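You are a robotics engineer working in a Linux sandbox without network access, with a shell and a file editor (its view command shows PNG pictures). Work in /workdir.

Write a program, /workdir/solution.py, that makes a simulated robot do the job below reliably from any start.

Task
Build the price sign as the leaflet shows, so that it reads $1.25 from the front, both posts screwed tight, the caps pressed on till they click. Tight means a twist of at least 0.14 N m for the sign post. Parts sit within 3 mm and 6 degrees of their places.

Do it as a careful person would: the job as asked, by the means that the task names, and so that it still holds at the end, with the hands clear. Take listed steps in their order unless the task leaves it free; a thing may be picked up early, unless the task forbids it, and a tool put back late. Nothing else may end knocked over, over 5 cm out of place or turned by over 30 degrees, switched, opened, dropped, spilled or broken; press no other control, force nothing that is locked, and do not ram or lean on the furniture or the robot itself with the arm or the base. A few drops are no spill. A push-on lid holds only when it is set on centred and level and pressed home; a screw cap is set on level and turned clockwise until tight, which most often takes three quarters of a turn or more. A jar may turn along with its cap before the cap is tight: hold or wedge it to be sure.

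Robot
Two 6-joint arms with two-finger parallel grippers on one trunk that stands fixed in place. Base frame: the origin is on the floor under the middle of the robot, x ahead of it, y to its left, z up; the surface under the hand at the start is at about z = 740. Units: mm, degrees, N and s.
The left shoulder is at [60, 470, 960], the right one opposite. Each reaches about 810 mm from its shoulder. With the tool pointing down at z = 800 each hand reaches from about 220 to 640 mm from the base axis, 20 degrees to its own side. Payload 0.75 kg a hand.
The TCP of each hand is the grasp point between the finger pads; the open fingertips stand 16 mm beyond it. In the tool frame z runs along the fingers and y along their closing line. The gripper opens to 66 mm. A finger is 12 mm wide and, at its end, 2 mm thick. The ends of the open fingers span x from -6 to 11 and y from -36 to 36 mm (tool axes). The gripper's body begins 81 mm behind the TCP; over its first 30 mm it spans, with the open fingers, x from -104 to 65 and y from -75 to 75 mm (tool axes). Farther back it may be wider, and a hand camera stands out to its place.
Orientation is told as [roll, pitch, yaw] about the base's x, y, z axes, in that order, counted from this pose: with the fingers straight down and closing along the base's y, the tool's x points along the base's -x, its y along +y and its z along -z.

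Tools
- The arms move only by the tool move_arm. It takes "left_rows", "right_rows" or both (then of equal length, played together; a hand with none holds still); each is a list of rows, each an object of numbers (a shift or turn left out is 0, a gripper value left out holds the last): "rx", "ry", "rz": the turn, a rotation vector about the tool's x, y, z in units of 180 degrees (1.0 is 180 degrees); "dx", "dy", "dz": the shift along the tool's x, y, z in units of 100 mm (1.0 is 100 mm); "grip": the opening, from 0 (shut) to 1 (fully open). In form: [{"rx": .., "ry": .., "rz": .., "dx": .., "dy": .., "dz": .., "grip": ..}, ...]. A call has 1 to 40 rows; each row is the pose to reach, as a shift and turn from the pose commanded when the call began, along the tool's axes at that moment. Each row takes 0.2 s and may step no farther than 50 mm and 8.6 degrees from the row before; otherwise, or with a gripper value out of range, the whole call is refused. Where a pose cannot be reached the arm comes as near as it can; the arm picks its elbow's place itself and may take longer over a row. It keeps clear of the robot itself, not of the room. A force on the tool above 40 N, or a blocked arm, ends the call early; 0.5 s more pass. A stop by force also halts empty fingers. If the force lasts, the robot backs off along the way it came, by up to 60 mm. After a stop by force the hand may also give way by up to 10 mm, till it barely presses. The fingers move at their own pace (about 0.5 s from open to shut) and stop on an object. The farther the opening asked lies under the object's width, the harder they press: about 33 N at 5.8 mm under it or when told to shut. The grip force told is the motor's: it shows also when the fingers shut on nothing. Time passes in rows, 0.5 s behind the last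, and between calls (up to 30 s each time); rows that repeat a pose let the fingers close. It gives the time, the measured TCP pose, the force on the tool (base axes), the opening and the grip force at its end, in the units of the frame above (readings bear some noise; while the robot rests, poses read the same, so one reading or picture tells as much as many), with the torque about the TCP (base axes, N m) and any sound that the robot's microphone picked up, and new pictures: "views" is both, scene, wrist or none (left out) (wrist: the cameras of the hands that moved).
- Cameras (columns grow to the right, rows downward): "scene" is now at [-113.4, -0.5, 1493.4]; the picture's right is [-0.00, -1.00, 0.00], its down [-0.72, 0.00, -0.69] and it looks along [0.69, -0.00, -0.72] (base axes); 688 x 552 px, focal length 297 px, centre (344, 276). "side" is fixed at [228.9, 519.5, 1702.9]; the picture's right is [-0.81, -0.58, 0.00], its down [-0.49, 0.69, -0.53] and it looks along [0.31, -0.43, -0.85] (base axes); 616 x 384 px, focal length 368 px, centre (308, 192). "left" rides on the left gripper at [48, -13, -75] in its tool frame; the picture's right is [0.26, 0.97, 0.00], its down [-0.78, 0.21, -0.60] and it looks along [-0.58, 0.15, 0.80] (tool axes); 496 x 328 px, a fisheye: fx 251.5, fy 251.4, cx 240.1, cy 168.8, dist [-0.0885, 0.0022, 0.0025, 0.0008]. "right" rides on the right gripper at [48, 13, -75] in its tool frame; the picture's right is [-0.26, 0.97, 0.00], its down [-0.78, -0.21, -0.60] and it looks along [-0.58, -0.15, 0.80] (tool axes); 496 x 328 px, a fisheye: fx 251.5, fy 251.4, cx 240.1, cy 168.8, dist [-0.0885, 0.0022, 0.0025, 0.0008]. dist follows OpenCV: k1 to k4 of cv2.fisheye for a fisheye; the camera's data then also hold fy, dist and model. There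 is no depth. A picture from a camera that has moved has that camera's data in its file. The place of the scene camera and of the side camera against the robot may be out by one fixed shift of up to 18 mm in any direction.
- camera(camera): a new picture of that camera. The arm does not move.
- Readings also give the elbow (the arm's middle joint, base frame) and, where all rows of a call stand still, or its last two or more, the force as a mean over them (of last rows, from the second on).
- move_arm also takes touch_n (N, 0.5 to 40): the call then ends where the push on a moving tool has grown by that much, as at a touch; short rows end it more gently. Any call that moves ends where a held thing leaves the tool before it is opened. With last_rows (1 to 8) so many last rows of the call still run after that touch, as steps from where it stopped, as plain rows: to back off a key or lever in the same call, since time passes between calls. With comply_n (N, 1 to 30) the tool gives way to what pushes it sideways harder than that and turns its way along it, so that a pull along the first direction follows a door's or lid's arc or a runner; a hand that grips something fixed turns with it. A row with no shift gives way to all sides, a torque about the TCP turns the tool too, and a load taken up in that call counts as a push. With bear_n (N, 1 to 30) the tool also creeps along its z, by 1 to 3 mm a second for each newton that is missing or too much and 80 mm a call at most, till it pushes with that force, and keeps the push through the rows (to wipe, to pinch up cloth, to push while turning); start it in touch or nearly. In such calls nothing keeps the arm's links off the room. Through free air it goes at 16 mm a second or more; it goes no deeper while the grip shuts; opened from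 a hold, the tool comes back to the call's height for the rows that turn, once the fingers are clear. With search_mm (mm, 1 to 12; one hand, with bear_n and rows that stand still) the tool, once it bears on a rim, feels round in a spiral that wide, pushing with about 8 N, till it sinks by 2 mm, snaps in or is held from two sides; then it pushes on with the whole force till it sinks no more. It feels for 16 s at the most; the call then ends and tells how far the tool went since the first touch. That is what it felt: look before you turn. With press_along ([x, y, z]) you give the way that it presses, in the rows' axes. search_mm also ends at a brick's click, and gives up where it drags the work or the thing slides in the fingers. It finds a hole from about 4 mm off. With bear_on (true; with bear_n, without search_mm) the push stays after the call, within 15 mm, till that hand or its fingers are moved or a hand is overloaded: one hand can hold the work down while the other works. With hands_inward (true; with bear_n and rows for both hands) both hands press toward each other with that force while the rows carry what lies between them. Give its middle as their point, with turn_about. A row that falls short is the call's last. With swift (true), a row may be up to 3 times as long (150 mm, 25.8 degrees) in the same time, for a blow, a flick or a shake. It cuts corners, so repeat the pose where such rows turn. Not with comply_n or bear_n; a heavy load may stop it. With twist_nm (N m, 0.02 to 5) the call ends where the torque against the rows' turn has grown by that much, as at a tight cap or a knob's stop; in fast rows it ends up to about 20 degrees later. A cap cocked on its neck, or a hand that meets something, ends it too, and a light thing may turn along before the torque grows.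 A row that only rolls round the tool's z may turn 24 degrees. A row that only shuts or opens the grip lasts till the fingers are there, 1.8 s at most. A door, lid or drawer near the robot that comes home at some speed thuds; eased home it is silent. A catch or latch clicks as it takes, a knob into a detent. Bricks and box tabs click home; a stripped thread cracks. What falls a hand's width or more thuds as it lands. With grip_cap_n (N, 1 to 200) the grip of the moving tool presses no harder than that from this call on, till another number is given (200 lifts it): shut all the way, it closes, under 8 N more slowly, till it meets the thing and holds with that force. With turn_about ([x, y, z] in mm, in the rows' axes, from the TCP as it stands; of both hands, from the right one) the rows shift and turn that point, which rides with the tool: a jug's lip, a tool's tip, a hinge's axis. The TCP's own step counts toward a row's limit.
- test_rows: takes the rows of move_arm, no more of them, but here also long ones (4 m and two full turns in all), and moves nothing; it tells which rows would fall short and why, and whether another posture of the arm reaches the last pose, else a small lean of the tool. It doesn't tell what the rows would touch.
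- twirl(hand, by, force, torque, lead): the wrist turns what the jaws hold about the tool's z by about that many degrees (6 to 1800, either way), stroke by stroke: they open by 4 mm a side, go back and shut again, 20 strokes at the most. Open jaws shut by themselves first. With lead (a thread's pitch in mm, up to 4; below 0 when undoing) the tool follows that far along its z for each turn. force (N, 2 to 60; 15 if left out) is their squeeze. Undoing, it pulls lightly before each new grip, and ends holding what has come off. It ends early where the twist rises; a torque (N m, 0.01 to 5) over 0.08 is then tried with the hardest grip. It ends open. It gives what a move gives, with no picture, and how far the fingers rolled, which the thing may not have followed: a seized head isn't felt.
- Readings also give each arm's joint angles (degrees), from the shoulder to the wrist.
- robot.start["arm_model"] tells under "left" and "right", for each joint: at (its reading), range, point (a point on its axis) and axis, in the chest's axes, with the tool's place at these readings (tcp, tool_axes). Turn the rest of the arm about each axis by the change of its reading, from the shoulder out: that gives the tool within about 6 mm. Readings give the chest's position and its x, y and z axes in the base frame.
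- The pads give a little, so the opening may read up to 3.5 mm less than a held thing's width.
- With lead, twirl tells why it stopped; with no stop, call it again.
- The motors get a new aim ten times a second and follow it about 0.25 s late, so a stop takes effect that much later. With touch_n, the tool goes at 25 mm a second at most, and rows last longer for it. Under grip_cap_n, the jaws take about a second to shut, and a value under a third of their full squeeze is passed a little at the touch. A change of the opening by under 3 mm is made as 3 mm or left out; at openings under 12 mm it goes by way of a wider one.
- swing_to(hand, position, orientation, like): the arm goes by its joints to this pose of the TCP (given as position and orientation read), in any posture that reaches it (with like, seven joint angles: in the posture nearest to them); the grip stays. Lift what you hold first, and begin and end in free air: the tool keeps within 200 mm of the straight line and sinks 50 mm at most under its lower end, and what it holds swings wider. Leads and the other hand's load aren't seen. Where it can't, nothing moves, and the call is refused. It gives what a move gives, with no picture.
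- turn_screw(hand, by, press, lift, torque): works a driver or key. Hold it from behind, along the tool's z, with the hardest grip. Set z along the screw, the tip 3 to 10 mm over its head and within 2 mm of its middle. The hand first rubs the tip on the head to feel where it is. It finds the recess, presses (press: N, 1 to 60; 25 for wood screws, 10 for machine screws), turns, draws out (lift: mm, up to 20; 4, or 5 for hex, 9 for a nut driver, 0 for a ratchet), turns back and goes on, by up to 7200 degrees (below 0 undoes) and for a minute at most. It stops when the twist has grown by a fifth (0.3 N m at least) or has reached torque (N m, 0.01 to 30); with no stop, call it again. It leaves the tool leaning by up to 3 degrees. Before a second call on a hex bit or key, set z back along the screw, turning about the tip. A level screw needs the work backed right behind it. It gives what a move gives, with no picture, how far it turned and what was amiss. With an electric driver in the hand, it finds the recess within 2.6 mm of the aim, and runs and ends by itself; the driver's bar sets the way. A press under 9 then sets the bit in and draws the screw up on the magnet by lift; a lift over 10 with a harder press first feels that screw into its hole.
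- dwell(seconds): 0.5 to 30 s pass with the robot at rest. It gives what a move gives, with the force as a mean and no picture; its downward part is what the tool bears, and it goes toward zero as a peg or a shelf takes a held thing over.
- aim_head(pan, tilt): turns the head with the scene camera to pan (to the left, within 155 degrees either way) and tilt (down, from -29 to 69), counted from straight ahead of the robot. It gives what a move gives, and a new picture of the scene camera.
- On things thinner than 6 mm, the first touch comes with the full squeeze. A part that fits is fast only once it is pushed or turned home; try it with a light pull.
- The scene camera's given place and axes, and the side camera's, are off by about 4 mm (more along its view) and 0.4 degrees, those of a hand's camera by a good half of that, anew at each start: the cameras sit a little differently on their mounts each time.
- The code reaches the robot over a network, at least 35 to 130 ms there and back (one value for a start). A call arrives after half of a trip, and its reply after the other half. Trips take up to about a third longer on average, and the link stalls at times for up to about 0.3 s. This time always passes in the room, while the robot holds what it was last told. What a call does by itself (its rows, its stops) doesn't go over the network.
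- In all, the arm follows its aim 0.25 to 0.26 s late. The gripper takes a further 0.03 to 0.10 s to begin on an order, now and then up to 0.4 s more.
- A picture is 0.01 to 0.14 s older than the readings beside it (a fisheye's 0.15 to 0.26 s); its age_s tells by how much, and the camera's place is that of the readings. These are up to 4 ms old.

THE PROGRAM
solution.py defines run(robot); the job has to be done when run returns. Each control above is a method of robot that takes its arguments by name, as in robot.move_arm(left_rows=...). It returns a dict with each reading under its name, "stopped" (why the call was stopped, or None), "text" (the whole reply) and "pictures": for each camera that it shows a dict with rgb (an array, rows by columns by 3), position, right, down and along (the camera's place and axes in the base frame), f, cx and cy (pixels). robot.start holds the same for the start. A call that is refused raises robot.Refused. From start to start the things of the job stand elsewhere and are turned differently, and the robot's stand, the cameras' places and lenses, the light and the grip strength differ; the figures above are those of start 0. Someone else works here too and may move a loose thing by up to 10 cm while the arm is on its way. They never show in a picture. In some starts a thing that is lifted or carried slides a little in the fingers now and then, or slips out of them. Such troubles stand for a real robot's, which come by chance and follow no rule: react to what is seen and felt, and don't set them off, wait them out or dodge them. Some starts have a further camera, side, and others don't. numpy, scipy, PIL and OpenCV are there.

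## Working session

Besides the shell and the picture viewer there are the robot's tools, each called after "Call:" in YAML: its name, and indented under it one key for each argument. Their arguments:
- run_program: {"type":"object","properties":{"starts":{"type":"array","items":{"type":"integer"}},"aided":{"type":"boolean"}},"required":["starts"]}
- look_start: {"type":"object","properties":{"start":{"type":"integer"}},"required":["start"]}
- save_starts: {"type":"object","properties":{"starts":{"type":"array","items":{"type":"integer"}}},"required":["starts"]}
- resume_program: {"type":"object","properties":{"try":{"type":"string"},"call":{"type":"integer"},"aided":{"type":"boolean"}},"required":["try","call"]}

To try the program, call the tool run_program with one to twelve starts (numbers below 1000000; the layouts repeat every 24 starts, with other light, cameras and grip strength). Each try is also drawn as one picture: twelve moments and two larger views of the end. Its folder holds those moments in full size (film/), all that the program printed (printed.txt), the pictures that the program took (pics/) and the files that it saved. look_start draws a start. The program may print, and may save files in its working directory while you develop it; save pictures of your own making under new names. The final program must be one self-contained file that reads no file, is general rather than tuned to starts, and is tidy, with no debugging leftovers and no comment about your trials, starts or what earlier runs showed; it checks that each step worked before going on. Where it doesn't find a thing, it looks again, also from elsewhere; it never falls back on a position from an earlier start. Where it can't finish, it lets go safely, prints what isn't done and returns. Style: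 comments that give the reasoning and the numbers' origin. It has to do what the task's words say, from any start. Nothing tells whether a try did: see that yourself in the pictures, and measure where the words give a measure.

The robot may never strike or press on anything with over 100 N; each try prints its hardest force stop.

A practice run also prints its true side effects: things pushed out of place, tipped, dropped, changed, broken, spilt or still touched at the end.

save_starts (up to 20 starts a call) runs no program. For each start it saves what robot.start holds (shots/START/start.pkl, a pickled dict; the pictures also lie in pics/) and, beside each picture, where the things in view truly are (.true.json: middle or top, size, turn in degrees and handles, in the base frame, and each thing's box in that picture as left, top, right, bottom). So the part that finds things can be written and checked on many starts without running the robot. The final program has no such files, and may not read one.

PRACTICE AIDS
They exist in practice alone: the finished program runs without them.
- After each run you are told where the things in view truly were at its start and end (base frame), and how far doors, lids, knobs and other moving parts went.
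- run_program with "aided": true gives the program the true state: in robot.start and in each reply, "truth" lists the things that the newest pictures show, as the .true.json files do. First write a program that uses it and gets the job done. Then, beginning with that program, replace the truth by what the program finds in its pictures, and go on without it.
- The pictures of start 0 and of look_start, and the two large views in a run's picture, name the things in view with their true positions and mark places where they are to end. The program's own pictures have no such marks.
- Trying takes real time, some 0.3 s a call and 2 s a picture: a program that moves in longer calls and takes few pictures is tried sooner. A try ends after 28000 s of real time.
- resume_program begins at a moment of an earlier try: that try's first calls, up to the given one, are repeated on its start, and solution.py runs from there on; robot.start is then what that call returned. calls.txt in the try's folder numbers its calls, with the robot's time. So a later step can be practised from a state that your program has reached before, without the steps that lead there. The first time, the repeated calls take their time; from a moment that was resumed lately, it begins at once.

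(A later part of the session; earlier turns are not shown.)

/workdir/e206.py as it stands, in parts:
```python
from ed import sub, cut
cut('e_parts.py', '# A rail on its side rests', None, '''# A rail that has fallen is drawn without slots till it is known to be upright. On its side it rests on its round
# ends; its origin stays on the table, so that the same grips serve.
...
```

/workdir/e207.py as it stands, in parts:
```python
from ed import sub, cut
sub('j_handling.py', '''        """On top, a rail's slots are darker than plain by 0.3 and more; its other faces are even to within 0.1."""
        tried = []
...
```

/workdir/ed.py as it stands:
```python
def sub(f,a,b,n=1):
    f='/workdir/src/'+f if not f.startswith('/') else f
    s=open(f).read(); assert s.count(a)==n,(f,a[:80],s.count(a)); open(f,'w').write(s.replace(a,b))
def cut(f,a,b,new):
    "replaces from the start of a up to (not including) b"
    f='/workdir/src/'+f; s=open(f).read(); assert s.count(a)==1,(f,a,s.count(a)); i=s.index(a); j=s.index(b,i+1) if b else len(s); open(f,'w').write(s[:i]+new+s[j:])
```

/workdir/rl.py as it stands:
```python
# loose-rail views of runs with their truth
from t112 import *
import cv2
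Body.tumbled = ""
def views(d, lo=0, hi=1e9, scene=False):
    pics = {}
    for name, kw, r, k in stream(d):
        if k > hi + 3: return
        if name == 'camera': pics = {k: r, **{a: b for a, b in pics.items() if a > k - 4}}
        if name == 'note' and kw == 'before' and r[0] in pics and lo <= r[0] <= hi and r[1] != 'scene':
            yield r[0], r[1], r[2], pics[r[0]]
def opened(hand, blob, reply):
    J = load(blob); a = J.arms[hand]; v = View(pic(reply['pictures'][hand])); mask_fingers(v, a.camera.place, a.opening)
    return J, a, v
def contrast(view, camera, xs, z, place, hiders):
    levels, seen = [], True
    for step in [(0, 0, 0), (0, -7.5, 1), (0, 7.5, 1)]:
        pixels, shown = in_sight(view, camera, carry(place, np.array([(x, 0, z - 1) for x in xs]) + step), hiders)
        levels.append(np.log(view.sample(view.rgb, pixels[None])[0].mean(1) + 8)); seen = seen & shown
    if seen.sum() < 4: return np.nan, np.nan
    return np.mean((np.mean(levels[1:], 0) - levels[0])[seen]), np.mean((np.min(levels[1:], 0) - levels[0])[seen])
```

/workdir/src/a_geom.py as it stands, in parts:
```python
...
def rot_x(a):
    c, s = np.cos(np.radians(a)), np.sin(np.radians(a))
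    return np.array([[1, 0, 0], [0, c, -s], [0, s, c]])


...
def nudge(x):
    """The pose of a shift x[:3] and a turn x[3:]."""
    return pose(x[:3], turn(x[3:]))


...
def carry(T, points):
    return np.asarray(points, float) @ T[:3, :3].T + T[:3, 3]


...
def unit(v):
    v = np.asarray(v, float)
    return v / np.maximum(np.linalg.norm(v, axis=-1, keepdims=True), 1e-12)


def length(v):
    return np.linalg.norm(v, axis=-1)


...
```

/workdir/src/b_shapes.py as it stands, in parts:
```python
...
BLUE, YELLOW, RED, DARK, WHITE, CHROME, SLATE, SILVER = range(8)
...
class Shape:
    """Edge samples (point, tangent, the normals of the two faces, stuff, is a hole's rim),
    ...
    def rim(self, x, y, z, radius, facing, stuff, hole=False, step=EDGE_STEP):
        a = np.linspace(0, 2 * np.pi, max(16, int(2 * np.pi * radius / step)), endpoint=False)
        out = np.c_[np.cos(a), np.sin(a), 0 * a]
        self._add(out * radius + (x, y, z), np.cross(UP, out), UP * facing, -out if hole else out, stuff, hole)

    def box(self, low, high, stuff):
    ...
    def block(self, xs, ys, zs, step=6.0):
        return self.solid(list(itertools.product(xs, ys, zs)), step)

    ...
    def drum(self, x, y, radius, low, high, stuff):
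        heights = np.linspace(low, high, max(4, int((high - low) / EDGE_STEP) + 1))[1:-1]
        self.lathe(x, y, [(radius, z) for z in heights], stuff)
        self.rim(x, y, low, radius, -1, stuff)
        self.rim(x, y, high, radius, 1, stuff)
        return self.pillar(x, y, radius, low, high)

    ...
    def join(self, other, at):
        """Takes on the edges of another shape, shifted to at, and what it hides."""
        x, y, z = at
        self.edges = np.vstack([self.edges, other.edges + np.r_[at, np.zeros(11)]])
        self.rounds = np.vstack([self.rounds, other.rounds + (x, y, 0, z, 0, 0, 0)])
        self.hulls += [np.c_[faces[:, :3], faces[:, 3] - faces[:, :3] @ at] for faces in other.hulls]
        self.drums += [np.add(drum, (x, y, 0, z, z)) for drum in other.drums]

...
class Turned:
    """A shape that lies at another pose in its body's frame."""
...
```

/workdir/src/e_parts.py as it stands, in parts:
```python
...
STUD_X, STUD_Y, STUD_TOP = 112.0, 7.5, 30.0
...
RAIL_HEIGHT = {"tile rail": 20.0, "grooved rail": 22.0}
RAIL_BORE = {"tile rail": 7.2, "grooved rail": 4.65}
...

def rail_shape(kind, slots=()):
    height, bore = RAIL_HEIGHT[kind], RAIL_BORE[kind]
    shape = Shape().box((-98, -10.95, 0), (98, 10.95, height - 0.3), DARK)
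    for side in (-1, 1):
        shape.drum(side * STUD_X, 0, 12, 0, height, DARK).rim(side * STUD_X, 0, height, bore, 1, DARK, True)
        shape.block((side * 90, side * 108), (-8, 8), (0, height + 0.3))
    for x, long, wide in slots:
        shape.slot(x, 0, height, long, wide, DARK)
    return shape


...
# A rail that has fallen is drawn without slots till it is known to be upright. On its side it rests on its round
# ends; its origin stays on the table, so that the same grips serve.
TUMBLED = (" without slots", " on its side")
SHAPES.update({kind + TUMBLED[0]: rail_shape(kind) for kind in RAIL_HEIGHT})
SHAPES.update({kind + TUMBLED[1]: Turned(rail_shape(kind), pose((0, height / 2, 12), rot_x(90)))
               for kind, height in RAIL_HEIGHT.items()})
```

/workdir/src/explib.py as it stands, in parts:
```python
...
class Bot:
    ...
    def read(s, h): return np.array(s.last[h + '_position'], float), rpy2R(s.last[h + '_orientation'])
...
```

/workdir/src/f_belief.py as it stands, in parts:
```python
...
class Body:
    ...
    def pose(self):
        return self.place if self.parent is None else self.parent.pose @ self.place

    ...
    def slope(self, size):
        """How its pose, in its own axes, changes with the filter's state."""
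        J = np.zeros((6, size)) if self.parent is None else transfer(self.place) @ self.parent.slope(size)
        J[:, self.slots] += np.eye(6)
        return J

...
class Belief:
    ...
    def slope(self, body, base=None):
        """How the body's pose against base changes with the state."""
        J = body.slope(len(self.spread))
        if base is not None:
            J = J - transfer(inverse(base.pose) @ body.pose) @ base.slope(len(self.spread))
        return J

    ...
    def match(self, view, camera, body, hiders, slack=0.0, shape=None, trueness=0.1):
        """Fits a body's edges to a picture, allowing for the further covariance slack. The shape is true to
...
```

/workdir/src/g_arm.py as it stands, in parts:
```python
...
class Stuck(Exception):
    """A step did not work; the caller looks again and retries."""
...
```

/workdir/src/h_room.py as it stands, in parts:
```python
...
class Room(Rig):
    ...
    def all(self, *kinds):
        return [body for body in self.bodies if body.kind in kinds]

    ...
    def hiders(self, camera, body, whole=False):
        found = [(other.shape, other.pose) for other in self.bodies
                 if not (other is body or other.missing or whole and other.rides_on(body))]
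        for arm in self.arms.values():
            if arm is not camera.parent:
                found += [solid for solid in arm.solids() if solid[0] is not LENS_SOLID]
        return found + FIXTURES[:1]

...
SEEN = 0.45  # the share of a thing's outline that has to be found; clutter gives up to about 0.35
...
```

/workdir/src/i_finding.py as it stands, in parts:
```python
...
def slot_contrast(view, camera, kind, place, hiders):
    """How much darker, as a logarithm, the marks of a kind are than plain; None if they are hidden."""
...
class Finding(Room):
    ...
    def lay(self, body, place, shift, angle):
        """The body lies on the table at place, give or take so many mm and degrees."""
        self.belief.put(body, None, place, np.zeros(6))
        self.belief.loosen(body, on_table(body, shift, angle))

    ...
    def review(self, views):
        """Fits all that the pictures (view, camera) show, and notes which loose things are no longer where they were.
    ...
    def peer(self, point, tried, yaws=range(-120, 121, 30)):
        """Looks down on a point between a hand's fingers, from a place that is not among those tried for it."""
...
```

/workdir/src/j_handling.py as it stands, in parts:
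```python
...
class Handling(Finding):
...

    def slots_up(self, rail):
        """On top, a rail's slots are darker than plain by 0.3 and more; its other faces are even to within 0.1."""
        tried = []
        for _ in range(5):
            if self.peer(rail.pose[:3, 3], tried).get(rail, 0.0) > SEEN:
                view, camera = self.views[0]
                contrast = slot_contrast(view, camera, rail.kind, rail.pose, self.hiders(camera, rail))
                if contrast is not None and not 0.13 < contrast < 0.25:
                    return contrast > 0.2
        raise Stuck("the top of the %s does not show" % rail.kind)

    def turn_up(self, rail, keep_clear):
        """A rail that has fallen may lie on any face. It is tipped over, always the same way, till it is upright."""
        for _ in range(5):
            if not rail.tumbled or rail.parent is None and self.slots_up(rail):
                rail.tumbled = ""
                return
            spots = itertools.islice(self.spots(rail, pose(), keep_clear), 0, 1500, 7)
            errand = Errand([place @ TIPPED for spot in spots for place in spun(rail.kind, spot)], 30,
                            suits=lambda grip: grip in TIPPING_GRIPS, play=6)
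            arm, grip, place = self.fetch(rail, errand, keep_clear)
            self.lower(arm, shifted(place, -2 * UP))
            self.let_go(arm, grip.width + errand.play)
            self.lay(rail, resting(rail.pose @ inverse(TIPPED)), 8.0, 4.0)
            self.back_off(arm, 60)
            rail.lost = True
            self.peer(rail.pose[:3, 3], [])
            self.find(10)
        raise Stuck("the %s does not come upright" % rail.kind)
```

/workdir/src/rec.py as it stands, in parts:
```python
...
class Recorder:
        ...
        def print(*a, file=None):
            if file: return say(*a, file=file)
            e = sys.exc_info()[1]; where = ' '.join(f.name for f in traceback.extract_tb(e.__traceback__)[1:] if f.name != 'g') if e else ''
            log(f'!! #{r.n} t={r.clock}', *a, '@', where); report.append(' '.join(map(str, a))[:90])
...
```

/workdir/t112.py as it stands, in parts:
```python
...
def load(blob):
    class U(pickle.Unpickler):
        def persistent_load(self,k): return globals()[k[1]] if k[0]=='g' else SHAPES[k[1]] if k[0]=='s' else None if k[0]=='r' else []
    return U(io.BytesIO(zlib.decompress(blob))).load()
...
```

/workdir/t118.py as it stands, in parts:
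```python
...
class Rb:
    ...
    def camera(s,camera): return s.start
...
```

View /workdir/v/a.png

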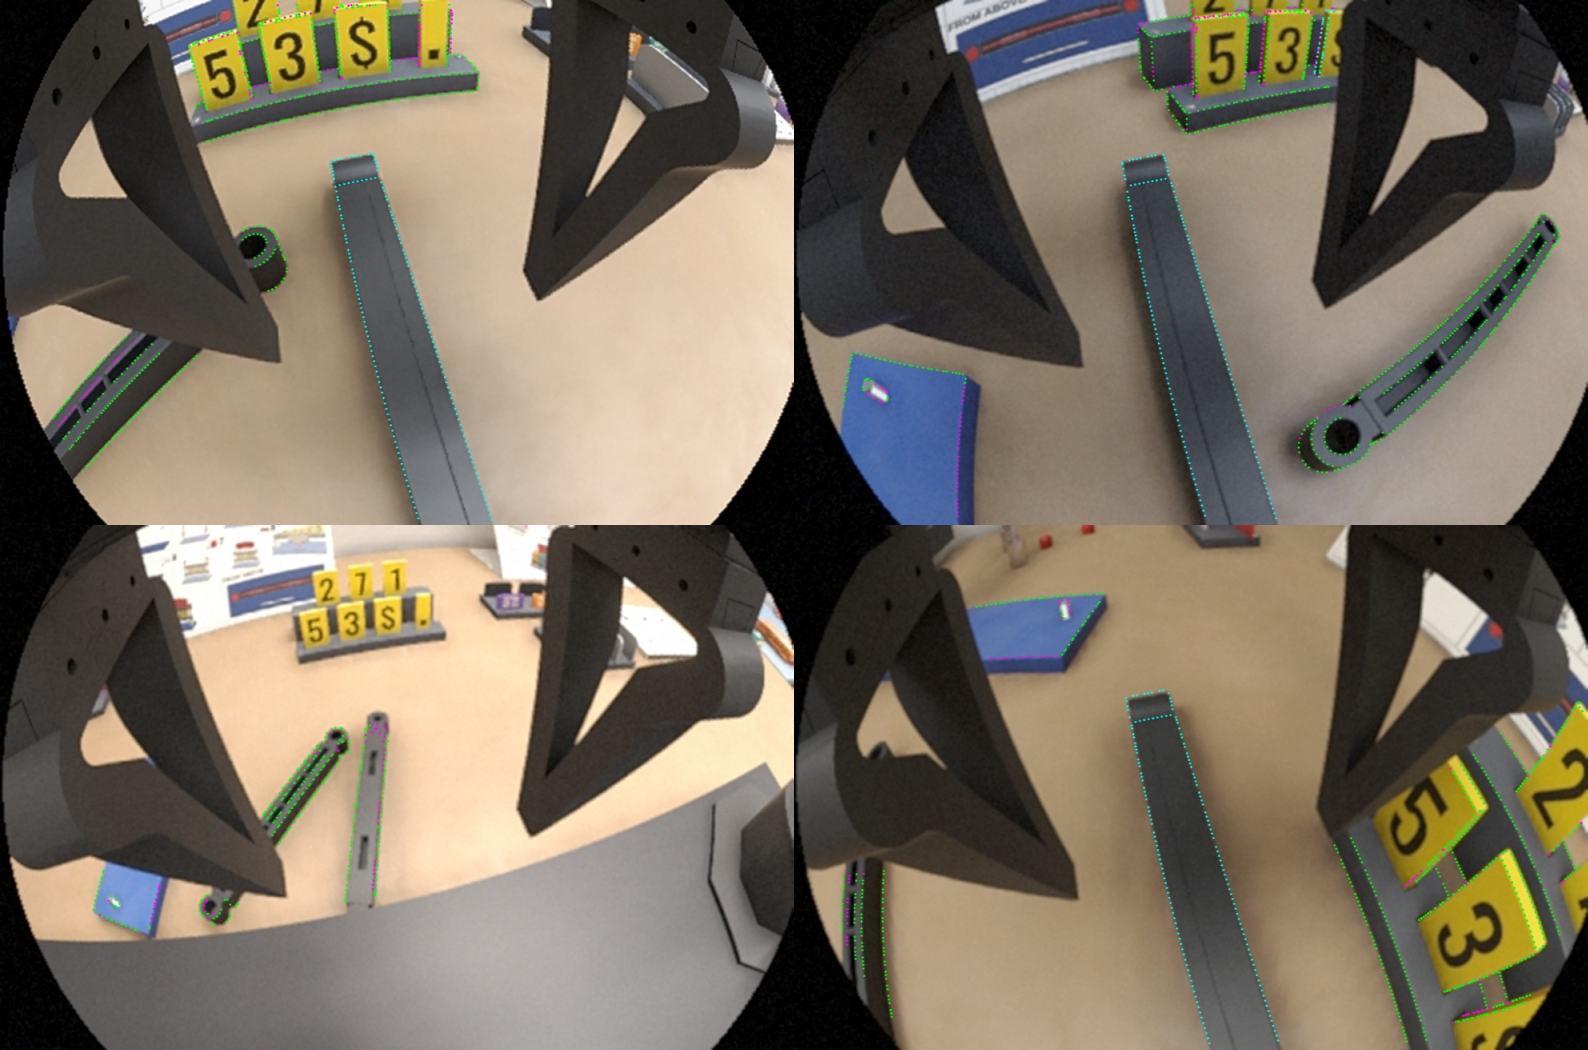

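```bash
cd /workdir && sed -n 60,150p src/f_belief.py; grep -n "class Outline" -A62 src/c_view.py
```

```text
class Belief:
    def __init__(self):
        self.frames = []
        self.spread = np.zeros((0, 0))

    def add(self, frame, sigma):
        n = len(self.spread)
        frame.slots = slice(n, n + len(sigma))
        self.spread = np.pad(self.spread, (0, len(sigma)))
        self.spread[frame.slots, frame.slots] = np.diag(np.square(sigma))
        self.frames.append(frame)
        return frame

    def slope(self, body, base=None):
        """How the body's pose against base changes with the state."""
        J = body.slope(len(self.spread))
        if base is not None:
            J = J - transfer(inverse(base.pose) @ body.pose) @ base.slope(len(self.spread))
        return J

    def doubt(self, body, base=None):
        J = self.slope(body, base)
        return J @ self.spread @ J.T

    def correct(self, step):
        for frame in self.frames:
            frame.correct(step[frame.slots])

    def rewrite(self, slots, rows, sigma):
        """The states in slots become rows @ state, with fresh noise."""
        F = np.eye(len(self.spread))
        F[slots] = rows
        self.spread = F @ self.spread @ F.T
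        self.spread[slots, slots] += np.diag(np.square(sigma))

    def loosen(self, body, spread):
        self.spread[body.slots, body.slots] += spread

    def attach(self, body, parent, sigma=np.zeros(6)):
        """Hands the body to another parent where it is."""
        rows = self.slope(body, parent)
        body.place, body.parent = body.pose if parent is None else inverse(parent.pose) @ body.pose, parent
        body.play = None
        self.rewrite(body.slots, rows, sigma)

    def put(self, body, parent, place, sigma):
        """Forgets where the body was: it is at place on parent."""
        body.place, body.parent, body.lost, body.play = place, parent, False, None
        self.rewrite(body.slots, 0.0, sigma)

    def pin(self, body, place, play):
        """The body is fitted to its parent, so it helps to place the cameras and cannot drift off."""
        self.put(body, body.parent, place, play)
        body.play = play

    def match(self, view, camera, body, hiders, slack=0.0, shape=None, trueness=0.1):
        """Fits a body's edges to a picture, allowing for the further covariance slack. The shape is true to
        so many mm, which no number of pictures improves. Gives None if too little of it is in view."""
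        shape, back = shape or body.shape, inverse(camera.pose)
        place = start = back @ body.pose
        hiders = [(solid, back @ where) for solid, where in hiders]
        outline = Outline(view, shape, place, hiders)
        fewest = 9 if body.kind == "cap" else 14
        if len(outline.pixels) < fewest:
            return None
        prior = self.doubt(body, camera) + slack + np.diag(sigmas(trueness, 0.8 * trueness) ** 2)
        wander = np.sqrt(np.sum(outline.slope @ prior * outline.slope, 1))
        widest = int(np.clip(3 * np.percentile(wander, 90) + 2, 4, 60))
        for reach in [widest] * (1 + (widest > 16)) + [10] * (widest > 10) + [4, 3]:
            moved = gap(start, place)
            outline = Outline(view, shape, place, hiders).search(reach)
            if len(outline.pixels) < fewest - 3:
                return None
            data = outline.slope, outline.offsets, outline.weights
            first = best_start(*data, -moved, prior, EDGE_NOISE) if reach > 4 else np.zeros(6)
            step, after, _ = settle(*data, -moved, prior, first, (2, 1.4, 1, 0.8, 0.8), EDGE_NOISE)
            place = place @ nudge(step)
        outline, moved = Outline(view, shape, place, hiders).search(3), gap(start, place)
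        believable = moved @ np.linalg.solve(prior, moved) < 7 ** 2
        return Match(outline.found() * believable, outline, widest, moved, prior, after, slack)

    def accept(self, match, camera, body):
        self.loosen(body, match.slack)
        gain = self.spread @ self.slope(body, camera).T @ np.linalg.inv(match.prior)
        self.spread -= gain @ (match.prior - match.after) @ gain.T
        self.spread = (self.spread + self.spread.T) / 2
        self.correct(gain @ match.moved)


70:class Outline:
71-    """The edge samples of one shape as a view should show them, and the edges found across each."""
72-
73-    def __init__(self, view, shape, place, hiders=(), spacing=3.0):
74-        """place and the hiders' places are poses in the camera's frame."""
75-        self.view = view
76-        found = shape.seen_from(inverse(place)[:3, 3])
77-        P = carry(place, found[:, :3])
78-        pixels = view.project(P)
79-        keep = (P[:, 2] > 5) & view.sees(pixels)
80-        for other, where in ((shape, place), *hiders):
81-            back = inverse(where)
82-            keep[keep] = ~other.hides(back[:3, 3], carry(back, P[keep]), -0.25 if other is shape else 0.4)
83-        along = view.project(P + found[:, 3:6] @ place[:3, :3].T * 0.1) - pixels
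84-        keep &= length(along) * 10 * length(P) / view.f[0] > 0.2  # an edge seen end-on has no direction
85-        # One sample to a cell, as close neighbours tell the same.
86-        index = np.flatnonzero(keep)
87-        index = index[np.argsort(found[index, 10], kind="stable")]
88-        cells = np.floor(pixels[index] / spacing).astype(int)
89-        index = index[np.unique(cells[:, 0] * 4096 + cells[:, 1], return_index=True)[1]]
90-        found, P, self.pixels, along = found[index], P[index], pixels[index], unit(along[index])
91-        normal = np.c_[along[:, 1], -along[:, 0]]
92-        outward = view.project(P + found[:, 6:9] @ place[:3, :3].T * 0.1) - self.pixels
93-        self.normal = normal * np.where(np.sum(normal * outward, 1) < 0, -1, 1)[:, None]
94-        self.points, self.stuff, self.kind = found[:, :3], found[:, 9].astype(int), found[:, 10].astype(int)
95-        # Pixels along the normal for each mm and degree that the shape moves in its own axes.
96-        slope = np.stack([np.sum((view.project(P + axis * 0.1) - self.pixels) * self.normal, 1) * 10
97-                          for axis in place[:3, :3].T], 1)
98-        self.slope = np.c_[slope, np.radians(np.cross(self.points, slope))]
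99-
100-    def search(self, reach):
101-        """For each sample the four likeliest edges within reach pixels: offsets and weights."""
102-        n, view = len(self.pixels), self.view
103-        self.offsets, self.weights = np.zeros((n, 4)), np.zeros((n, 4))
104-        if not n:
105-            return self
106-        steps = np.arange(-reach - 3.5, reach + 3.6, 0.5)
107-        line = self.pixels[:, None] + steps[None, :, None] * self.normal[:, None]
108-        side = (self.normal[:, ::-1] * (1, -1))[:, None]
109-        light = sum(view.sample(view.light, line + k * side) for k in (-1.2, 0, 1.2)) / 3
110-        # A fallen post shades off into its own shadow, so only its hue has an edge.
111-        light = np.where(self.stuff[:, None, None] == SILVER, 255 ** GAMMA * unit(light), light)
112-
113-        def at(values, by):
114-            """The values so many pixels outward of each place that is tried for the edge."""
115-            return values[:, 6 + round(2 * by):len(steps) - 6 + round(2 * by)]
116-
117-        before, middle, after = (length(at(light, by + 0.5) - at(light, by - 0.5)) for by in (-0.5, 0, 0.5))
118-        colour = light ** (1 / GAMMA)
119-        contrast = length(at(colour, 0.5) - at(colour, -0.5)) / np.sqrt(3)
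120-        curve = np.minimum(before - 2 * middle + after, -1e-6)
121-        offsets = steps[6:-6] + np.clip((before - after) / (4 * curve), -0.25, 0.25)
122-        weights = ramp(contrast / np.sqrt((at(colour, -1.5) + at(colour, 1.5)).mean(2) / 2 + 25), 0.12, 0.7)
123-        weights *= (middle >= before) & (middle > after) & view.sees(at(line, 0).reshape(-1, 2)).reshape(n, -1)
124-        # A bright background washes the colour out of a rim, so the stuff may show only farther in.
125-        trait = traits(colour)
126-        weights *= np.maximum(self._agreement(at(trait, -1.5), at(trait, 1.5)),
127-                              self._agreement(at(trait, -3), at(trait, 1.5)) * 0.6 * (self.kind == 0)[:, None])
128-        best = np.argsort(-weights, axis=1)[:, :4]
129-        self.offsets, self.weights = np.take_along_axis(offsets, best, 1), np.take_along_axis(weights, best, 1)
130-        return self
131-
132-    def found(self):
```

```bash
cd /workdir && sed -n 132,160p src/c_view.py; cat > t129.py <<'EOF'
from rl import *
for s,n in (('236',339),('236',348),('238',313),('241',241),('237',336),('240',331)):
  d='runs/037_start'+s
  for k,h,blob,reply in views(d,n,n+3):
    J,a,v=opened(h,blob,reply); b=J.all('grooved rail')[0]
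    m=J.belief.match(v,a.camera,b,J.hiders(a.camera,b)); 
    if not m: continue
    o=m.outline; w=o.weights[:,0]; off=o.offsets[:,0]
    t=''
    for side in (-1,1):
        sel=(np.abs(o.points[:,0])<95)&(np.sign(o.points[:,1])==side)
        t+=' | side %d n%d z%s off %.2f w %.2f'%(side,sel.sum(),np.unique(o.points[sel,2].round()),np.median(off[sel]),np.median(w[sel]))
    print(s,k,b.tumbled,'share %.2f'%m.share,f2(m.moved),t, 'px/mm %.1f'%np.median(np.abs(o.slope[:,1])))
    break
EOF
OMP_NUM_THREADS=1 python t129.py
```

```text
    def found(self):
        """The share of the samples that lie on an edge. Creases, which the light may hide, count less;
        a long thing that fits but for its ends lies elsewhere."""
        counts = np.where(self.kind == 0, 1.0, 0.2)
        hit = ramp((self.weights * (np.abs(self.offsets) < 1.0)).max(1), 0.05, 0.25)
        share, ends = hit @ counts / max(counts.sum(), 1.0), counts * (unit(self.slope[:, :3])[:, 0] ** 2 > 0.4)
        return float(min(share, hit @ ends / ends.sum() + 0.25) if ends.sum() > 8 else share)

    def _agreement(self, inside, outside):
        """How well the traits on both sides of an edge suit the sample's stuff and kind."""
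        stuff, kind = self.stuff[:, None], self.kind[:, None]
        own_in, own_out = (np.take_along_axis(t, stuff[..., None], 2)[..., 0] for t in (inside, outside))
        # Per stuff: the trait's value from which it is that stuff, and its drop at a clear outline.
        start = np.array([0.0, 0.25, 0.06, -5.0, 4.0, -9.0, -1.75, -0.25])[stuff]
        width = np.array([0.12, 0.15, 0.08, 0.35, 0.4, 1.0, 0.12, 0.12])[stuff]
        drop = np.array([0.12, 0.15, 0.1, 0.25, 0.2, 1.0, 0.1, 0.07])[stuff]
        is_in, is_out = ramp(own_in, start, start + width), ramp(own_out, start, start + width)
        outline = np.where(stuff == CHROME, 0.7, is_in * (0.15 + 0.85 * ramp(own_in - own_out, 0.2 * drop, drop)))
        crease = 0.5 * is_in * is_out
        hole = is_in * ramp(outside[..., DARK] - inside[..., DARK], 0.05, 0.25)
        return np.choose(kind, [outline, crease, hole])


CLUTTER = 0.08  # the weight of "no edge of mine is here"
EDGE_NOISE = 0.9  # pixels; about twice an edge's scatter, as neighbouring samples err alike


def edge_likelihood(offsets, weights, moved, sigma):
    return weights * np.exp(-0.5 * ((offsets - moved[..., None]) / sigma) ** 2)Traceback (most recent call last):
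  File "/workdir/t129.py", line 13, in <module>
    print(s,k,b.tumbled,'share %.2f'%m.share,f2(m.moved),t, 'px/mm %.1f'%np.median(np.abs(o.slope[:,1])))
                                             ^^
NameError: name 'f2' is not defined
```

```bash
cd /workdir && python - <<'EOF'
s=open('t129.py').read()
s=s.replace("f2(m.moved)","m.moved.round(2)").replace("    break","""    e=(unit(o.slope[:, :3])[:, 0] ** 2 > 0.4)
    for p,kd,of,ww in list(zip(o.points[e],o.kind[e],off[e],w[e]))[::2]: print('     ',p.round(1),kd,'%.2f %.2f'%(of,ww))
    break""")
open('t129.py','w').write(s)
EOF
OMP_NUM_THREADS=1 python t129.py 2>&1 | cut -c1-200 | head -60; grep -n "class Turned" -A28 src/b_shapes.py; grep -n "def drum" -B22 -A12 src/b_shapes.py
```

```text
236 339  on its side share 0.74 [ 0.41 -0.36  1.85  0.05  0.04 -0.1 ]  | side -1 n67 z[23.] off 0.28 w 1.00 | side 1 n65 z[23.] off 0.29 w 0.36 px/mm 1.7
      [98.  -6.4 23. ] 0 1.46 1.00
      [98. -2. 23.] 0 1.49 1.00
      [98.   2.3 23. ] 0 1.31 1.00
      [98.   6.7 23. ] 0 1.66 1.00
236 348  on its side share 0.25 [ 0.17 -0.37  0.5   0.12  0.07 -0.09]  | side -1 n69 z[23.] off 0.09 w 1.00 | side 1 n85 z[ 1. 23.] off -0.07 w 0.42 px/mm 1.6
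      [98.  -8.5 23. ] 0 1.60 1.00
      [98.  -4.2 23. ] 0 1.47 1.00
      [98.   0.2 23. ] 0 1.48 1.00
      [98.   4.5 23. ] 0 1.45 1.00
      [98.   8.8 23. ] 0 1.87 1.00
238 313  on its side share 0.47 [ 0.89  0.35  1.35  0.14 -0.03  0.05]  | side -1 n72 z[23.] off 0.07 w 1.00 | side 1 n66 z[23.] off 0.10 w 0.15 px/mm 1.6
      [98.  -8.5 23. ] 0 0.24 1.00
      [98.  -4.2 23. ] 0 1.06 1.00
      [98.   0.2 23. ] 0 1.87 1.00
      [98.   4.5 23. ] 0 1.59 1.00
      [98.   8.8 23. ] 0 2.16 1.00
241 241  on its side share 0.25 [ 0.   -0.29  1.53  0.05 -0.11  0.03]  | side -1 n64 z[23.] off 0.33 w 1.00 | side 1 n68 z[23.] off 0.25 w 1.00 px/mm 1.6
      [-98.    8.8  23. ] 0 2.36 0.41
      [-98.    4.5  23. ] 0 1.44 0.62
      [-98.    2.3  23. ] 0 1.88 0.64
      [-98.    0.2  23. ] 0 2.37 0.52
      [-98.  -2.  23.] 0 1.07 0.89
      [-98.   -4.2  23. ] 0 1.33 0.77
      [-98.   -6.4  23. ] 0 1.81 0.84
      [-98.   -8.5  23. ] 0 2.62 0.42
      [-119.7   -9.    21.2] 0 -1.42 1.00
237 337  on its side share 0.70 [ 5.06  0.04  0.55  0.07 -0.64  0.16]  | side -1 n73 z[23.] off -0.06 w 1.00 | side 1 n67 z[23.] off -0.31 w 0.15 px/mm 1.6
      [98.  -8.5 23. ] 0 0.24 1.00
      [98.  -4.2 23. ] 0 -0.30 1.00
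      [98.   2.3 23. ] 0 -0.15 1.00
      [98.   6.7 23. ] 0 0.04 1.00
240 332  on its side share 0.71 [ 1.01 -1.48  0.6  -0.14 -0.06 -0.15]  | side -1 n77 z[23.] off 0.17 w 1.00 | side 1 n73 z[23.] off 0.18 w 0.15 px/mm 1.6
      [98.  -8.5 23. ] 0 0.35 1.00
      [98.  -4.2 23. ] 0 1.15 1.00
      [98.   2.3 23. ] 0 0.67 1.00
      [98.   6.7 23. ] 0 1.14 1.00
160:class Turned:
161-    """A shape that lies at another pose in its body's frame."""
162-
163-    def __init__(self, shape, place):
164-        self.shape, self.place, self.back = shape, place, inverse(place)
165-        self.skin = carry(place, shape.skin)
166-        self.low, self.high = self.skin.min(0), self.skin.max(0)
167-
168-    def seen_from(self, eye):
169-        found, R = self.shape.seen_from(carry(self.back, eye)), self.place[:3, :3]
170-        return np.c_[carry(self.place, found[:, :3]), found[:, 3:6] @ R.T, found[:, 6:9] @ R.T, found[:, 9:]]
171-
172-    def hides(self, eye, points, grow):
173-        return self.shape.hides(carry(self.back, eye), carry(self.back, points), grow)
174-
175-    def distance(self, points, far):
176-        return self.shape.distance(carry(self.back, points), far)
177-
178-
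179-def clearance(ours, theirs, far):
180-    """The least distance, at most far, between two lists of (shape, pose)."""
181-    if not ours or not theirs:
182-        return far
183-    centres = np.array([carry(T, (shape.low + shape.high) / 2) for shape, T in theirs])
184-    radii = np.array([length(shape.high - shape.low) / 2 for shape, _ in theirs])
185-    for shape, T in ours:
186-        back = inverse(T)
187-        outside = np.maximum(np.maximum(shape.low - carry(back, centres), carry(back, centres) - shape.high), 0)
188-        for i in np.flatnonzero(length(outside) - radii < far):
59-        self._cover([(x + radius * np.cos(a), y + radius * np.sin(a), z) for a in np.arange(12) * np.pi / 6
60-                     for z in np.linspace(low, high, int((high - low) / 8) + 2)])
61-        return self
62-
63-    def _cover(self, points):
64-        self.skin = np.unique(np.vstack([self.skin, points]).round(3), axis=0)
65-        self.low, self.high = self.skin.min(0), self.skin.max(0)
66-
67-    def slot(self, x, y, z, long, wide, stuff):
68-        """Only its long sides: the chamfered ends seem to move with the light."""
69-        for s in (-1, 1):
70-            self.line((x - long / 2, y + s * wide / 2, z), (x + long / 2, y + s * wide / 2, z),
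71-                      UP, (0, -s, 0), stuff, True)
72-
73-    def lathe(self, x, y, profile, stuff):
74-        """A smooth round surface through the (radius, z) points of profile, listed upward."""
75-        profile = np.array(profile, float)
76-        along = unit(np.gradient(profile, axis=0))
77-        n = len(profile)
78-        self.rounds = np.vstack([self.rounds, np.c_[np.tile([x, y], (n, 1)), profile, along[:, 1], -along[:, 0],
79-                                                    np.full(n, stuff)]])
80-
81:    def drum(self, x, y, radius, low, high, stuff):
82-        heights = np.linspace(low, high, max(4, int((high - low) / EDGE_STEP) + 1))[1:-1]
83-        self.lathe(x, y, [(radius, z) for z in heights], stuff)
84-        self.rim(x, y, low, radius, -1, stuff)
85-        self.rim(x, y, high, radius, 1, stuff)
86-        return self.pillar(x, y, radius, low, high)
87-
88-    def plate(self, outline, thick, stuff):
89-        """A card standing in the x-z plane; outline runs anticlockwise seen from the front (-y)."""
90-        points = np.array([(x, 0, z) for x, z in outline], float)
91-        half = np.array([0, thick / 2, 0])
92-        self.grazing = 0.3  # seen at a flatter angle, its lettering passes for its edge
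93-        for a, b in zip(points, np.roll(points, -1, axis=0)):
```

```bash
cd /workdir && cat > t130.py <<'EOF'
from rl import *
def rail_shape2(kind, end, h):
    height, bore = RAIL_HEIGHT[kind], RAIL_BORE[kind]
    shape = Shape().box((-end, -10.95, 0), (end, 10.95, height - h), DARK)
    for side in (-1, 1):
        shape.drum(side * STUD_X, 0, 12, 0, height, DARK).rim(side * STUD_X, 0, height, bore, 1, DARK, True)
        shape.block((side * 90, side * 108), (-8, 8), (0, height + 0.3))
    return Turned(shape, pose((0, height / 2, 12), rot_x(90)))
V=[(98,.3),(99,.3),(100,.3),(101,.3),(100,0)]
out={k:[] for k in RAIL_HEIGHT}
S={(k,v):rail_shape2(k,*v) for k in RAIL_HEIGHT for v in V}
for s in sys.argv[1:]:
  for k,h,blob,reply in views('runs/037_start'+s):
    J=load(blob)
    for b in J.all(*RAIL_HEIGHT):
      if b.tumbled==TUMBLED[1] and not b.lost and length(b.pose[:3,3]-J.arms[h].camera.pose[:3,3])<220:
        J,a,v=opened(h,blob,reply); b=J.all(b.kind)[0]
        ms=[J.belief.match(v,a.camera,b,J.hiders(a.camera,b),shape=S[b.kind,x]) for x in V]
        if all(ms) and max(m.share for m in ms)>.45: out[b.kind].append([m.share for m in ms])
for k,o in out.items():
    o=np.array(o)
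    if len(o): print(k,len(o),'mean',o.mean(0).round(2),'low',(o<.5).sum(0))
EOF
export OMP_NUM_THREADS=1; (timeout 570 python t130.py 236 238 239 243 244 > /tmp/a.txt 2>&1 & timeout 570 python t130.py 237 240 241 242 245 > /tmp/b.txt 2>&1; wait); cat /tmp/a.txt /tmp/b.txt | cut -c1-200
```

```text
tile rail 36 mean [0.8  0.82 0.83 0.84 0.83] low [2 0 0 0 0]
grooved rail 34 mean [0.72 0.71 0.76 0.77 0.77] low [3 4 1 1 2]
tile rail 4 mean [0.84 0.84 0.85 0.86 0.86] low [0 0 0 0 0]
grooved rail 66 mean [0.74 0.75 0.78 0.77 0.78] low [2 2 2 2 0]
```

```bash
cd /workdir && cat > t131.py <<'EOF'
# slots_up views: along-axis error, best-share offsets, contrasts over offsets
from rl import *
import re
for s in sys.argv[1:]:
  d='runs/037_start'+s; L=open(d+'/log.txt').read().split('\n'); want={}
  for i,l in enumerate(L):
    if l.startswith('CONTRAST'):
        m=re.match(r'\s*look #(\d+)',L[i-1]); want[int(m.group(1))]=' '.join(l.split()[1:3])
  for k,h,blob,reply in views(d):
    if k not in want: continue
    J,a,v=opened(h,blob,reply); kind=want[k]; b=J.all(kind)[0]; J.review([(v,a.camera)]); cam=a.camera
    t=[t for t in reply.get('truth') or [] if t['name']==kind]
    if not t: continue
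    t=t[0]; err=lambda T:(carry(T,(0,0,11))-t['centre'])@T[:3,0]
    start,hid=b.pose.copy(),J.hiders(cam,b); e0=err(start)
    cs=[slot_contrast(v,cam,kind,start@pose((x,0,0)),hid) for x in range(-20,21,5)]
    fits=[]
    for x in (0,-14,14):
        J.lay(b,start@pose((x,0,0)),3.0,1.0); m=J.belief.match(v,cam,b,hid)
        fits.append((m.share if m else 0, err(b.pose@nudge(m.moved)) if m else 99))
    best=max(fits,key=lambda f:f[0])
    print(s,k,kind[0],'tilt %3d'%t['tilt'],'err %5.1f -> %5.1f'%(e0,best[1]),'sh',' '.join('%.2f'%f[0] for f in fits),'con0 %5.2f max %5.2f'%(cs[4] or 0,max(c or 0 for c in cs)), '<<<' if abs(e0)>8 or abs(best[1])>8 else '')
EOF
export OMP_NUM_THREADS=1; (timeout 570 python t131.py 236 238 239 243 244 > /tmp/a.txt 2>&1 & timeout 570 python t131.py 237 240 241 242 245 > /tmp/b.txt 2>&1; wait); cat /tmp/a.txt /tmp/b.txt | grep '<<<\|Error'; cat /tmp/a.txt /tmp/b.txt | wc -l; echo upright; cat /tmp/a.txt /tmp/b.txt | awk '$5<30{print $3,$(NF-($NF=="<<<"))}' | sort -k2 -n | head -6 | tr '\n' ';'; echo; echo other; cat /tmp/a.txt /tmp/b.txt | awk '$5>30{print $3,$5,$(NF-($NF=="<<<"))}' | sort -k3 -n | tail -12 | tr '\n' ';'
```

```text
239 109 t tilt  90 err -13.4 ->   3.5 sh 0.61 0.59 0.67 con0 -0.12 max -0.12 <<<
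240 299 g tilt   0 err -19.1 ->   0.2 sh 0.85 0.84 0.94 con0  0.01 max  0.73 <<<
242 128 g tilt  90 err -12.7 ->   3.9 sh 0.67 0.37 0.70 con0 -0.01 max  0.01 <<<
242 157 g tilt 180 err -21.9 ->   1.5 sh 0.69 0.68 0.93 con0 -0.21 max -0.12 <<<
245 105 t tilt  90 err -13.2 ->  -0.4 sh 0.53 0.55 0.76 con0 -0.11 max -0.08 <<<
245 166 t tilt  90 err -14.8 ->  -1.3 sh 0.56 0.35 0.76 con0  0.02 max  0.04 <<<
245 252 g tilt  90 err -16.3 -> -16.2 sh 0.68 0.56 0.66 con0 -0.05 max -0.00 <<<
104
upright
g 0.73;g 0.74;g 0.75;g 0.78;t 0.79;g 0.82;
other
t 90 0.04;g 90 0.05;g 90 0.05;g 90 0.06;g 90 0.07;g 90 0.07;g 90 0.08;t 180 0.09;t 180 0.11;t 180 0.11;t 180 0.13;t 180 0.16;
```

```bash
cd /workdir && cat > e208.py <<'EOF'
from ed import sub, cut
cut('j_handling.py', '    def slots_up(self, rail):', '    def turn_up(', '''    def slots_up(self, rail):
        """On top, a rail's slots are darker than plain by 0.3 and more; its other faces are even to within 0.15.
        Drawn without slots it also fits some 14 mm farther along its length, so the best of three places counts."""
        tried = []
        for _ in range(4):
            if self.peer(rail.pose[:3, 3], tried).get(rail, 0.0) < SEEN:
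                continue
            (view, camera), start, fits = self.views[0], rail.pose, []
            hiders = self.hiders(camera, rail)
            for x in (-14, 14, 0):
                self.lay(rail, start @ pose((x, 0, 0)), 3.0, 1.0)
                match = self.belief.match(view, camera, rail, hiders)
                if match and match.share > SEEN:
                    place = rail.pose @ nudge(match.moved)
                    contrast = slot_contrast(view, camera, rail.kind, place, hiders)
                    fits += [] if contrast is None else [(contrast > 0.22, match.share, place)]
            if fits:
                up, _, place = max(fits, key=lambda fit: fit[:2])
                self.lay(rail, place, 3.0, 1.0)
                return up
        raise Stuck("the top of the %s does not show" % rail.kind)

''')
sub('e_parts.py', 'def rail_shape(kind, slots=()):', 'def rail_shape(kind, slots=(), end=98.0):')
sub('e_parts.py', 'box((-98, -10.95, 0), (98, 10.95, height - 0.3), DARK)', 'box((-end, -10.95, 0), (end, 10.95, height - 0.3), DARK)')
sub('e_parts.py', '''# ends; its origin stays on the table, so that the same grips serve.
''', '''# ends and shows a face that is longer than its top; its origin stays on the table, so that the same grips serve.
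''')
sub('e_parts.py', 'Turned(rail_shape(kind), pose', 'Turned(rail_shape(kind, end=100.5), pose')
EOF
python e208.py && cat src/l_fitting.py
```

```text
# ---------------------------------------------------------------------------
# Fitting a held part into its seat, watched by both hands' cameras.
# ---------------------------------------------------------------------------

class Seat:
    """A part's place on the thing that carries it. It begins to enter so many mm above that place,
    with the points of its underside that lie at these x."""

    def __init__(self, parent, point, entry, ends=(0.0,)):
        self.parent, self.place, self.entry, self.ends = parent, pose(point), entry, ends

    def pose(self, height=0.0):
        return self.parent.pose @ self.place @ pose(UP * height)

    def miss(self, part):
        return gap(self.pose(), part.pose)

    def heights(self, part):
        return carry(inverse(self.pose()) @ part.pose, [(x, 0, 0) for x in self.ends])[:, 2]

    def spin_like(self, place):
        self.place = self.place @ pose(R=rot_z(30 * round(yaw_of(inverse(self.pose()) @ place) / 30)))


# Where a watching hand has the thing that it watches, in its tool's frame: ahead of the open fingers.
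WATCHED_AT = ((25, 0, 80), (15, 0, 115), (0, 0, 160), (0, 0, 210), (-25, 0, 75))
# The aims (x, y, yaw) of one try after the other. The holes have 0.7 mm of play, and the pictures may be as far out.
DITHER = ((0, 0, 0), (0, 0, 0), (0.6, 0, 0), (-0.6, 0, 0), (0, 0.6, 0), (0, -0.6, 0), (0, 0, 0.3), (0, 0, -0.3),
          (1.2, 0, 0), (-1.2, 0, 0))

HOVER = 7.0  # mm over a rim from which a part is lined up; a move may miss by half of that
NUDGES = 3


class Fitting(Siting):
    def watch(self, worker, tools, point):
        """Stations the free hand where its camera sees a point across the working hand's line of sight."""
        arm = self.other(worker)
        postures = [q for q in (worker.aim(T, 1) for T in tools) if q is not None]
        busy = [solid for q in postures for solid in worker.solids(q, FULL_OPENING)]
        sight = unit((point - (tools[0] @ worker.camera.place)[:3, 3]) * (1, 1, 0))
        screens = busy + FIXTURES[:1] + [(body.shape, body.pose) for body in self.bodies if body is not worker.held]
        stations = [arm.q] + [arm.aim(pose(point, tool_axes(yaw, pitch)) @ pose(np.negative(at)), 1)
                              for yaw in range(0, 360, 15) for pitch in (20, 35, 50, 62) for at in WATCHED_AT]

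        def worth(q):
            camera = arm.pose_at(q) @ arm.camera.place
            ray = point - camera[:3, 3]
            if unit(ray) @ camera[:3, 2] < 0.8:
                return 0.0
            # It should look down a little, to see the rims of holes; staying put saves a move.
            return ((0.15 + abs(np.cross(sight, unit(ray * (1, 1, 0)))[2])) * ramp(-unit(ray)[2], -0.2, 0.4) / length(ray)
                    * (1.1 if q is arm.q else 1))

        obstacles, blocked = self.obstacles(arm, other_arm=False), 0
        for q in sorted((q for q in stations if reserve(q) > 3), key=worth, reverse=True):
            eye = (arm.pose_at(q) @ arm.camera.place)[:3, 3]
            near = point + 16 * unit(eye - point)
            if (self.room(arm, q, obstacles, 25) < 25 or clearance(arm.solids(q), busy, 30) < 30
                    or any(shape.hides(carry(inverse(T), eye), carry(inverse(T), [near]), 2)[0] for shape, T in screens)):
                continue
            if q is arm.q:
                return
            # If the working arm bars the way to one station after another, it is passed more closely.
            path = blocked < 8 and self.route(arm, q, blocked < 3)
            if path:
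                if self.follow(arm, path, 200 if blocked < 3 else 100, FULL_OPENING):
                    raise Stuck("the %s arm was stopped on its way" % arm.hand)
                return
            blocked += 1
        self.make_room(worker, postures)

    def bring(self, arm, seat, watched=(0, 0, 0), lean=pose()):
        """Carries the held part to just above its seat; watched is the point of it that the other hand looks at."""
        def goal(height):
            return self.tool_for(arm, seat.pose(seat.entry) @ lean @ pose(UP * height))

        def room(height):
            q = arm.aim(goal(height))
            return -99.0 if reserve(q) < -5 else self.room(arm, q, obstacles, 16) - height / 50

        # A long move may end 10 mm off, so it ends where the part has most room: for a tile, over its neighbour.
        obstacles = self.obstacles(arm, other_arm=False)
        height = max((14, 22, 40, 60, 78), key=room)
        self.travel(arm, goal(height), onward=height)
        self.watch(arm, [goal(10), goal(-min(seat.entry, 15) * (lean[2, 2] > 0.99))], carry(seat.pose(seat.entry), watched))
        self.check_seat(arm, seat)
        if height > 22:  # it has to pass close by its neighbours
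            self.steer(arm, goal(height - 4), 2.0, 1.5)
        self.slide(arm, goal(HOVER), 50)
        if length(gap(arm.pose, goal(HOVER))[:3]) > 12:
            raise Stuck("the %s ran into something" % arm.held.kind)

    def check_seat(self, arm, seat, jolted=True):
        self.check_hold(arm, self.other(arm), jolted=jolted)
        if seat.parent.missing:
            raise Stuck("the %s is not where it was" % seat.parent.kind)

    def enter(self, arm, seat, rim, depth, lean=pose(), deeper=0.0):
        """Lowers the held part past the rim that is so high above its place, to so many mm below that.
        The arm is so soft that a miss presses with a few newtons only. From above, a part that stands before the
        mouth looks much like one that is a little way in; with deeper, it has to prove it by going on that far."""
        part = arm.held
        for aside in DITHER:
            def mouth():
                return seat.pose(rim) @ standing(*aside, z=0)

            def goal(height, shift=(0, 0, 0)):
                return self.tool_for(arm, mouth() @ standing(*shift, z=height) @ lean)

            for looks in range(3):
                self.check_seat(arm, seat, jolted=looks == 0)
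                if self.steer(arm, goal(HOVER), 3.0, 1.0, 1):
                    break
            self.slide(arm, goal(HOVER / 2), 30)
            self.slide(arm, goal(-depth), 20, free=False)
            for nudges in range(NUDGES + 1):
                self.check_seat(arm, seat)
                if depth < deeper and seat.heights(part).max() < rim - depth / 2:
                    depth = deeper
                    self.slide(arm, goal(-depth), 25, free=False)
                    self.check_seat(arm, seat)
                miss = gap(mouth(), part.pose @ inverse(lean))
                if seat.heights(part).max() < rim - depth / 2 and length(miss[:2]) < 3.5:
                    return
                if nudges == NUDGES or length(miss[:3]) > 5:
                    break
                if part.kind.endswith("tile") and miss[2] < -0.6:
                    miss[1] = 0  # its low corner is in: a push against the slot's wall would only jam it
                # Moves scatter by about a millimetre. But slid over the rim, on past the mouth, the part drops in
                # as it passes; a newton aside overcomes the rubbing of a newton or two downward.
                way = -unit(miss[:2])
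                beyond = (*(way - miss[:2] / 2), -1.5 * miss[5])
                path = [arm.aim(goal(height, beyond)) for height in (miss[2] - 2, -depth)]
                if any(q is None for q in path):
                    break
                self.follow(arm, path, 12, push=mouth()[:3, :2] @ way - UP, free=False)
            self.slide(arm, goal(HOVER), 40, free=False)
        raise Stuck("the %s does not go in" % part.kind)

    def leave(self, arm, seat, opening, back):
        part = arm.held
        self.relax(arm)
        self.let_go(arm, opening)
        self.rest_in(part, seat)
        self.back_off(arm, back)

    def rest_in(self, part, seat):
        """The part has been let go in its seat, where it may have stuck on the way down."""
        self.belief.put(part, seat.parent, seat.place, sigmas((0.6, 0.6, 3.0), (1.5, 1.5, 0 if part.kind in ROUND else 1.0)))
        self.belief.loosen(self.base, on_table(self.base, 0.3, 0.15))

    def is_home(self, part, seat):
        """Looks whether a part is all the way down in its seat, whose walls then keep it within the 3 mm and
        6 degrees that are allowed."""
        self.confirm(part, *self.arms.values())
        miss, heights = seat.miss(part), seat.heights(part)
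        return length(miss[:2]) < 5 and -5 < heights.min() and heights.max() < 2.0 and length(miss[3:5]) < 8

    def press(self, arm, force):
        """Pushes straight down where the hand is, harder and harder. Tells whether something clicked."""
        clicks = self.clicks
        for newtons in np.arange(6, force + 1, 5):
            stopped = self.follow(arm, [arm.q], 50, push=-newtons * UP, free=False) or self.play(arm, [arm.command] * 2)
            if stopped or self.clicks > clicks:
                break
        self.relax(arm)
        return self.clicks > clicks

    def press_on(self, part, x, force):
        """Presses on a part's top with the fingertips; on a dome they stand apart, so as not to slide off."""
        top, gape = part.shape.high[2], 8 * (part.kind == "cap")
        pokes = [Grip((x, 0, top), yaw, pitch, FINGERTIP, 0, gape, pitch / 15) for yaw in COMPASS for pitch in (0, 15, 30)]
        options = [(self.ease_of_taking(arm, part, part.pose, poke), arm, poke)
                   for arm in self.arms.values() for poke in pokes]
        options = [(ease - poke.cost, arm, poke) for ease, arm, poke in options if ease is not None]
        if not options:
            raise Stuck("no hand can press on the %s" % part.kind)
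        _, arm, poke = max(options, key=lambda option: option[0])

        def goal(back):
            return part.pose @ poke.place @ pose((0, 0, -back))

        self.approach(arm, goal, (35, 20), 30)
        self.confirm(part, arm)
        self.slide(arm, goal(5), 50, gape)
        self.steer(arm, goal(3), 1.0, 1.0, 3)
        self.slide(arm, goal(-1), 25, free=False)
        clicked = self.press(arm, force)
        self.belief.loosen(part, np.diag(sigmas((0.3, 0.3, 3.0), (1.0, 1.0, 0.0)) ** 2))
        self.back_off(arm, 35)
        self.grip(arm, FULL_OPENING)
        self.watch(arm, [arm.pose], carry(part.pose, (x, 0, top / 2)))
        return clicked

    def settle(self, part, seat):
        """Makes sure that a part has gone all the way down, pressing on its higher end if it has not."""
        forces = [6, 12]
        while not self.is_home(part, seat):
            if not forces:
                raise Stuck("the %s does not sit in its place" % part.kind)
            self.press_on(part, 0.7 * seat.ends[seat.heights(part).argmax()], forces.pop(0))
        self.fix_in(part, seat)

    def fix_in(self, part, seat):
        tilts = (0.3, 0.1, 0.2) if part.kind.endswith("rail") else (1.5, 0.5, 0.5)  # flat things can lean in their slots
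        self.belief.pin(part, seat.place, sigmas((0.4, 0.4, 0.2), tilts))
```

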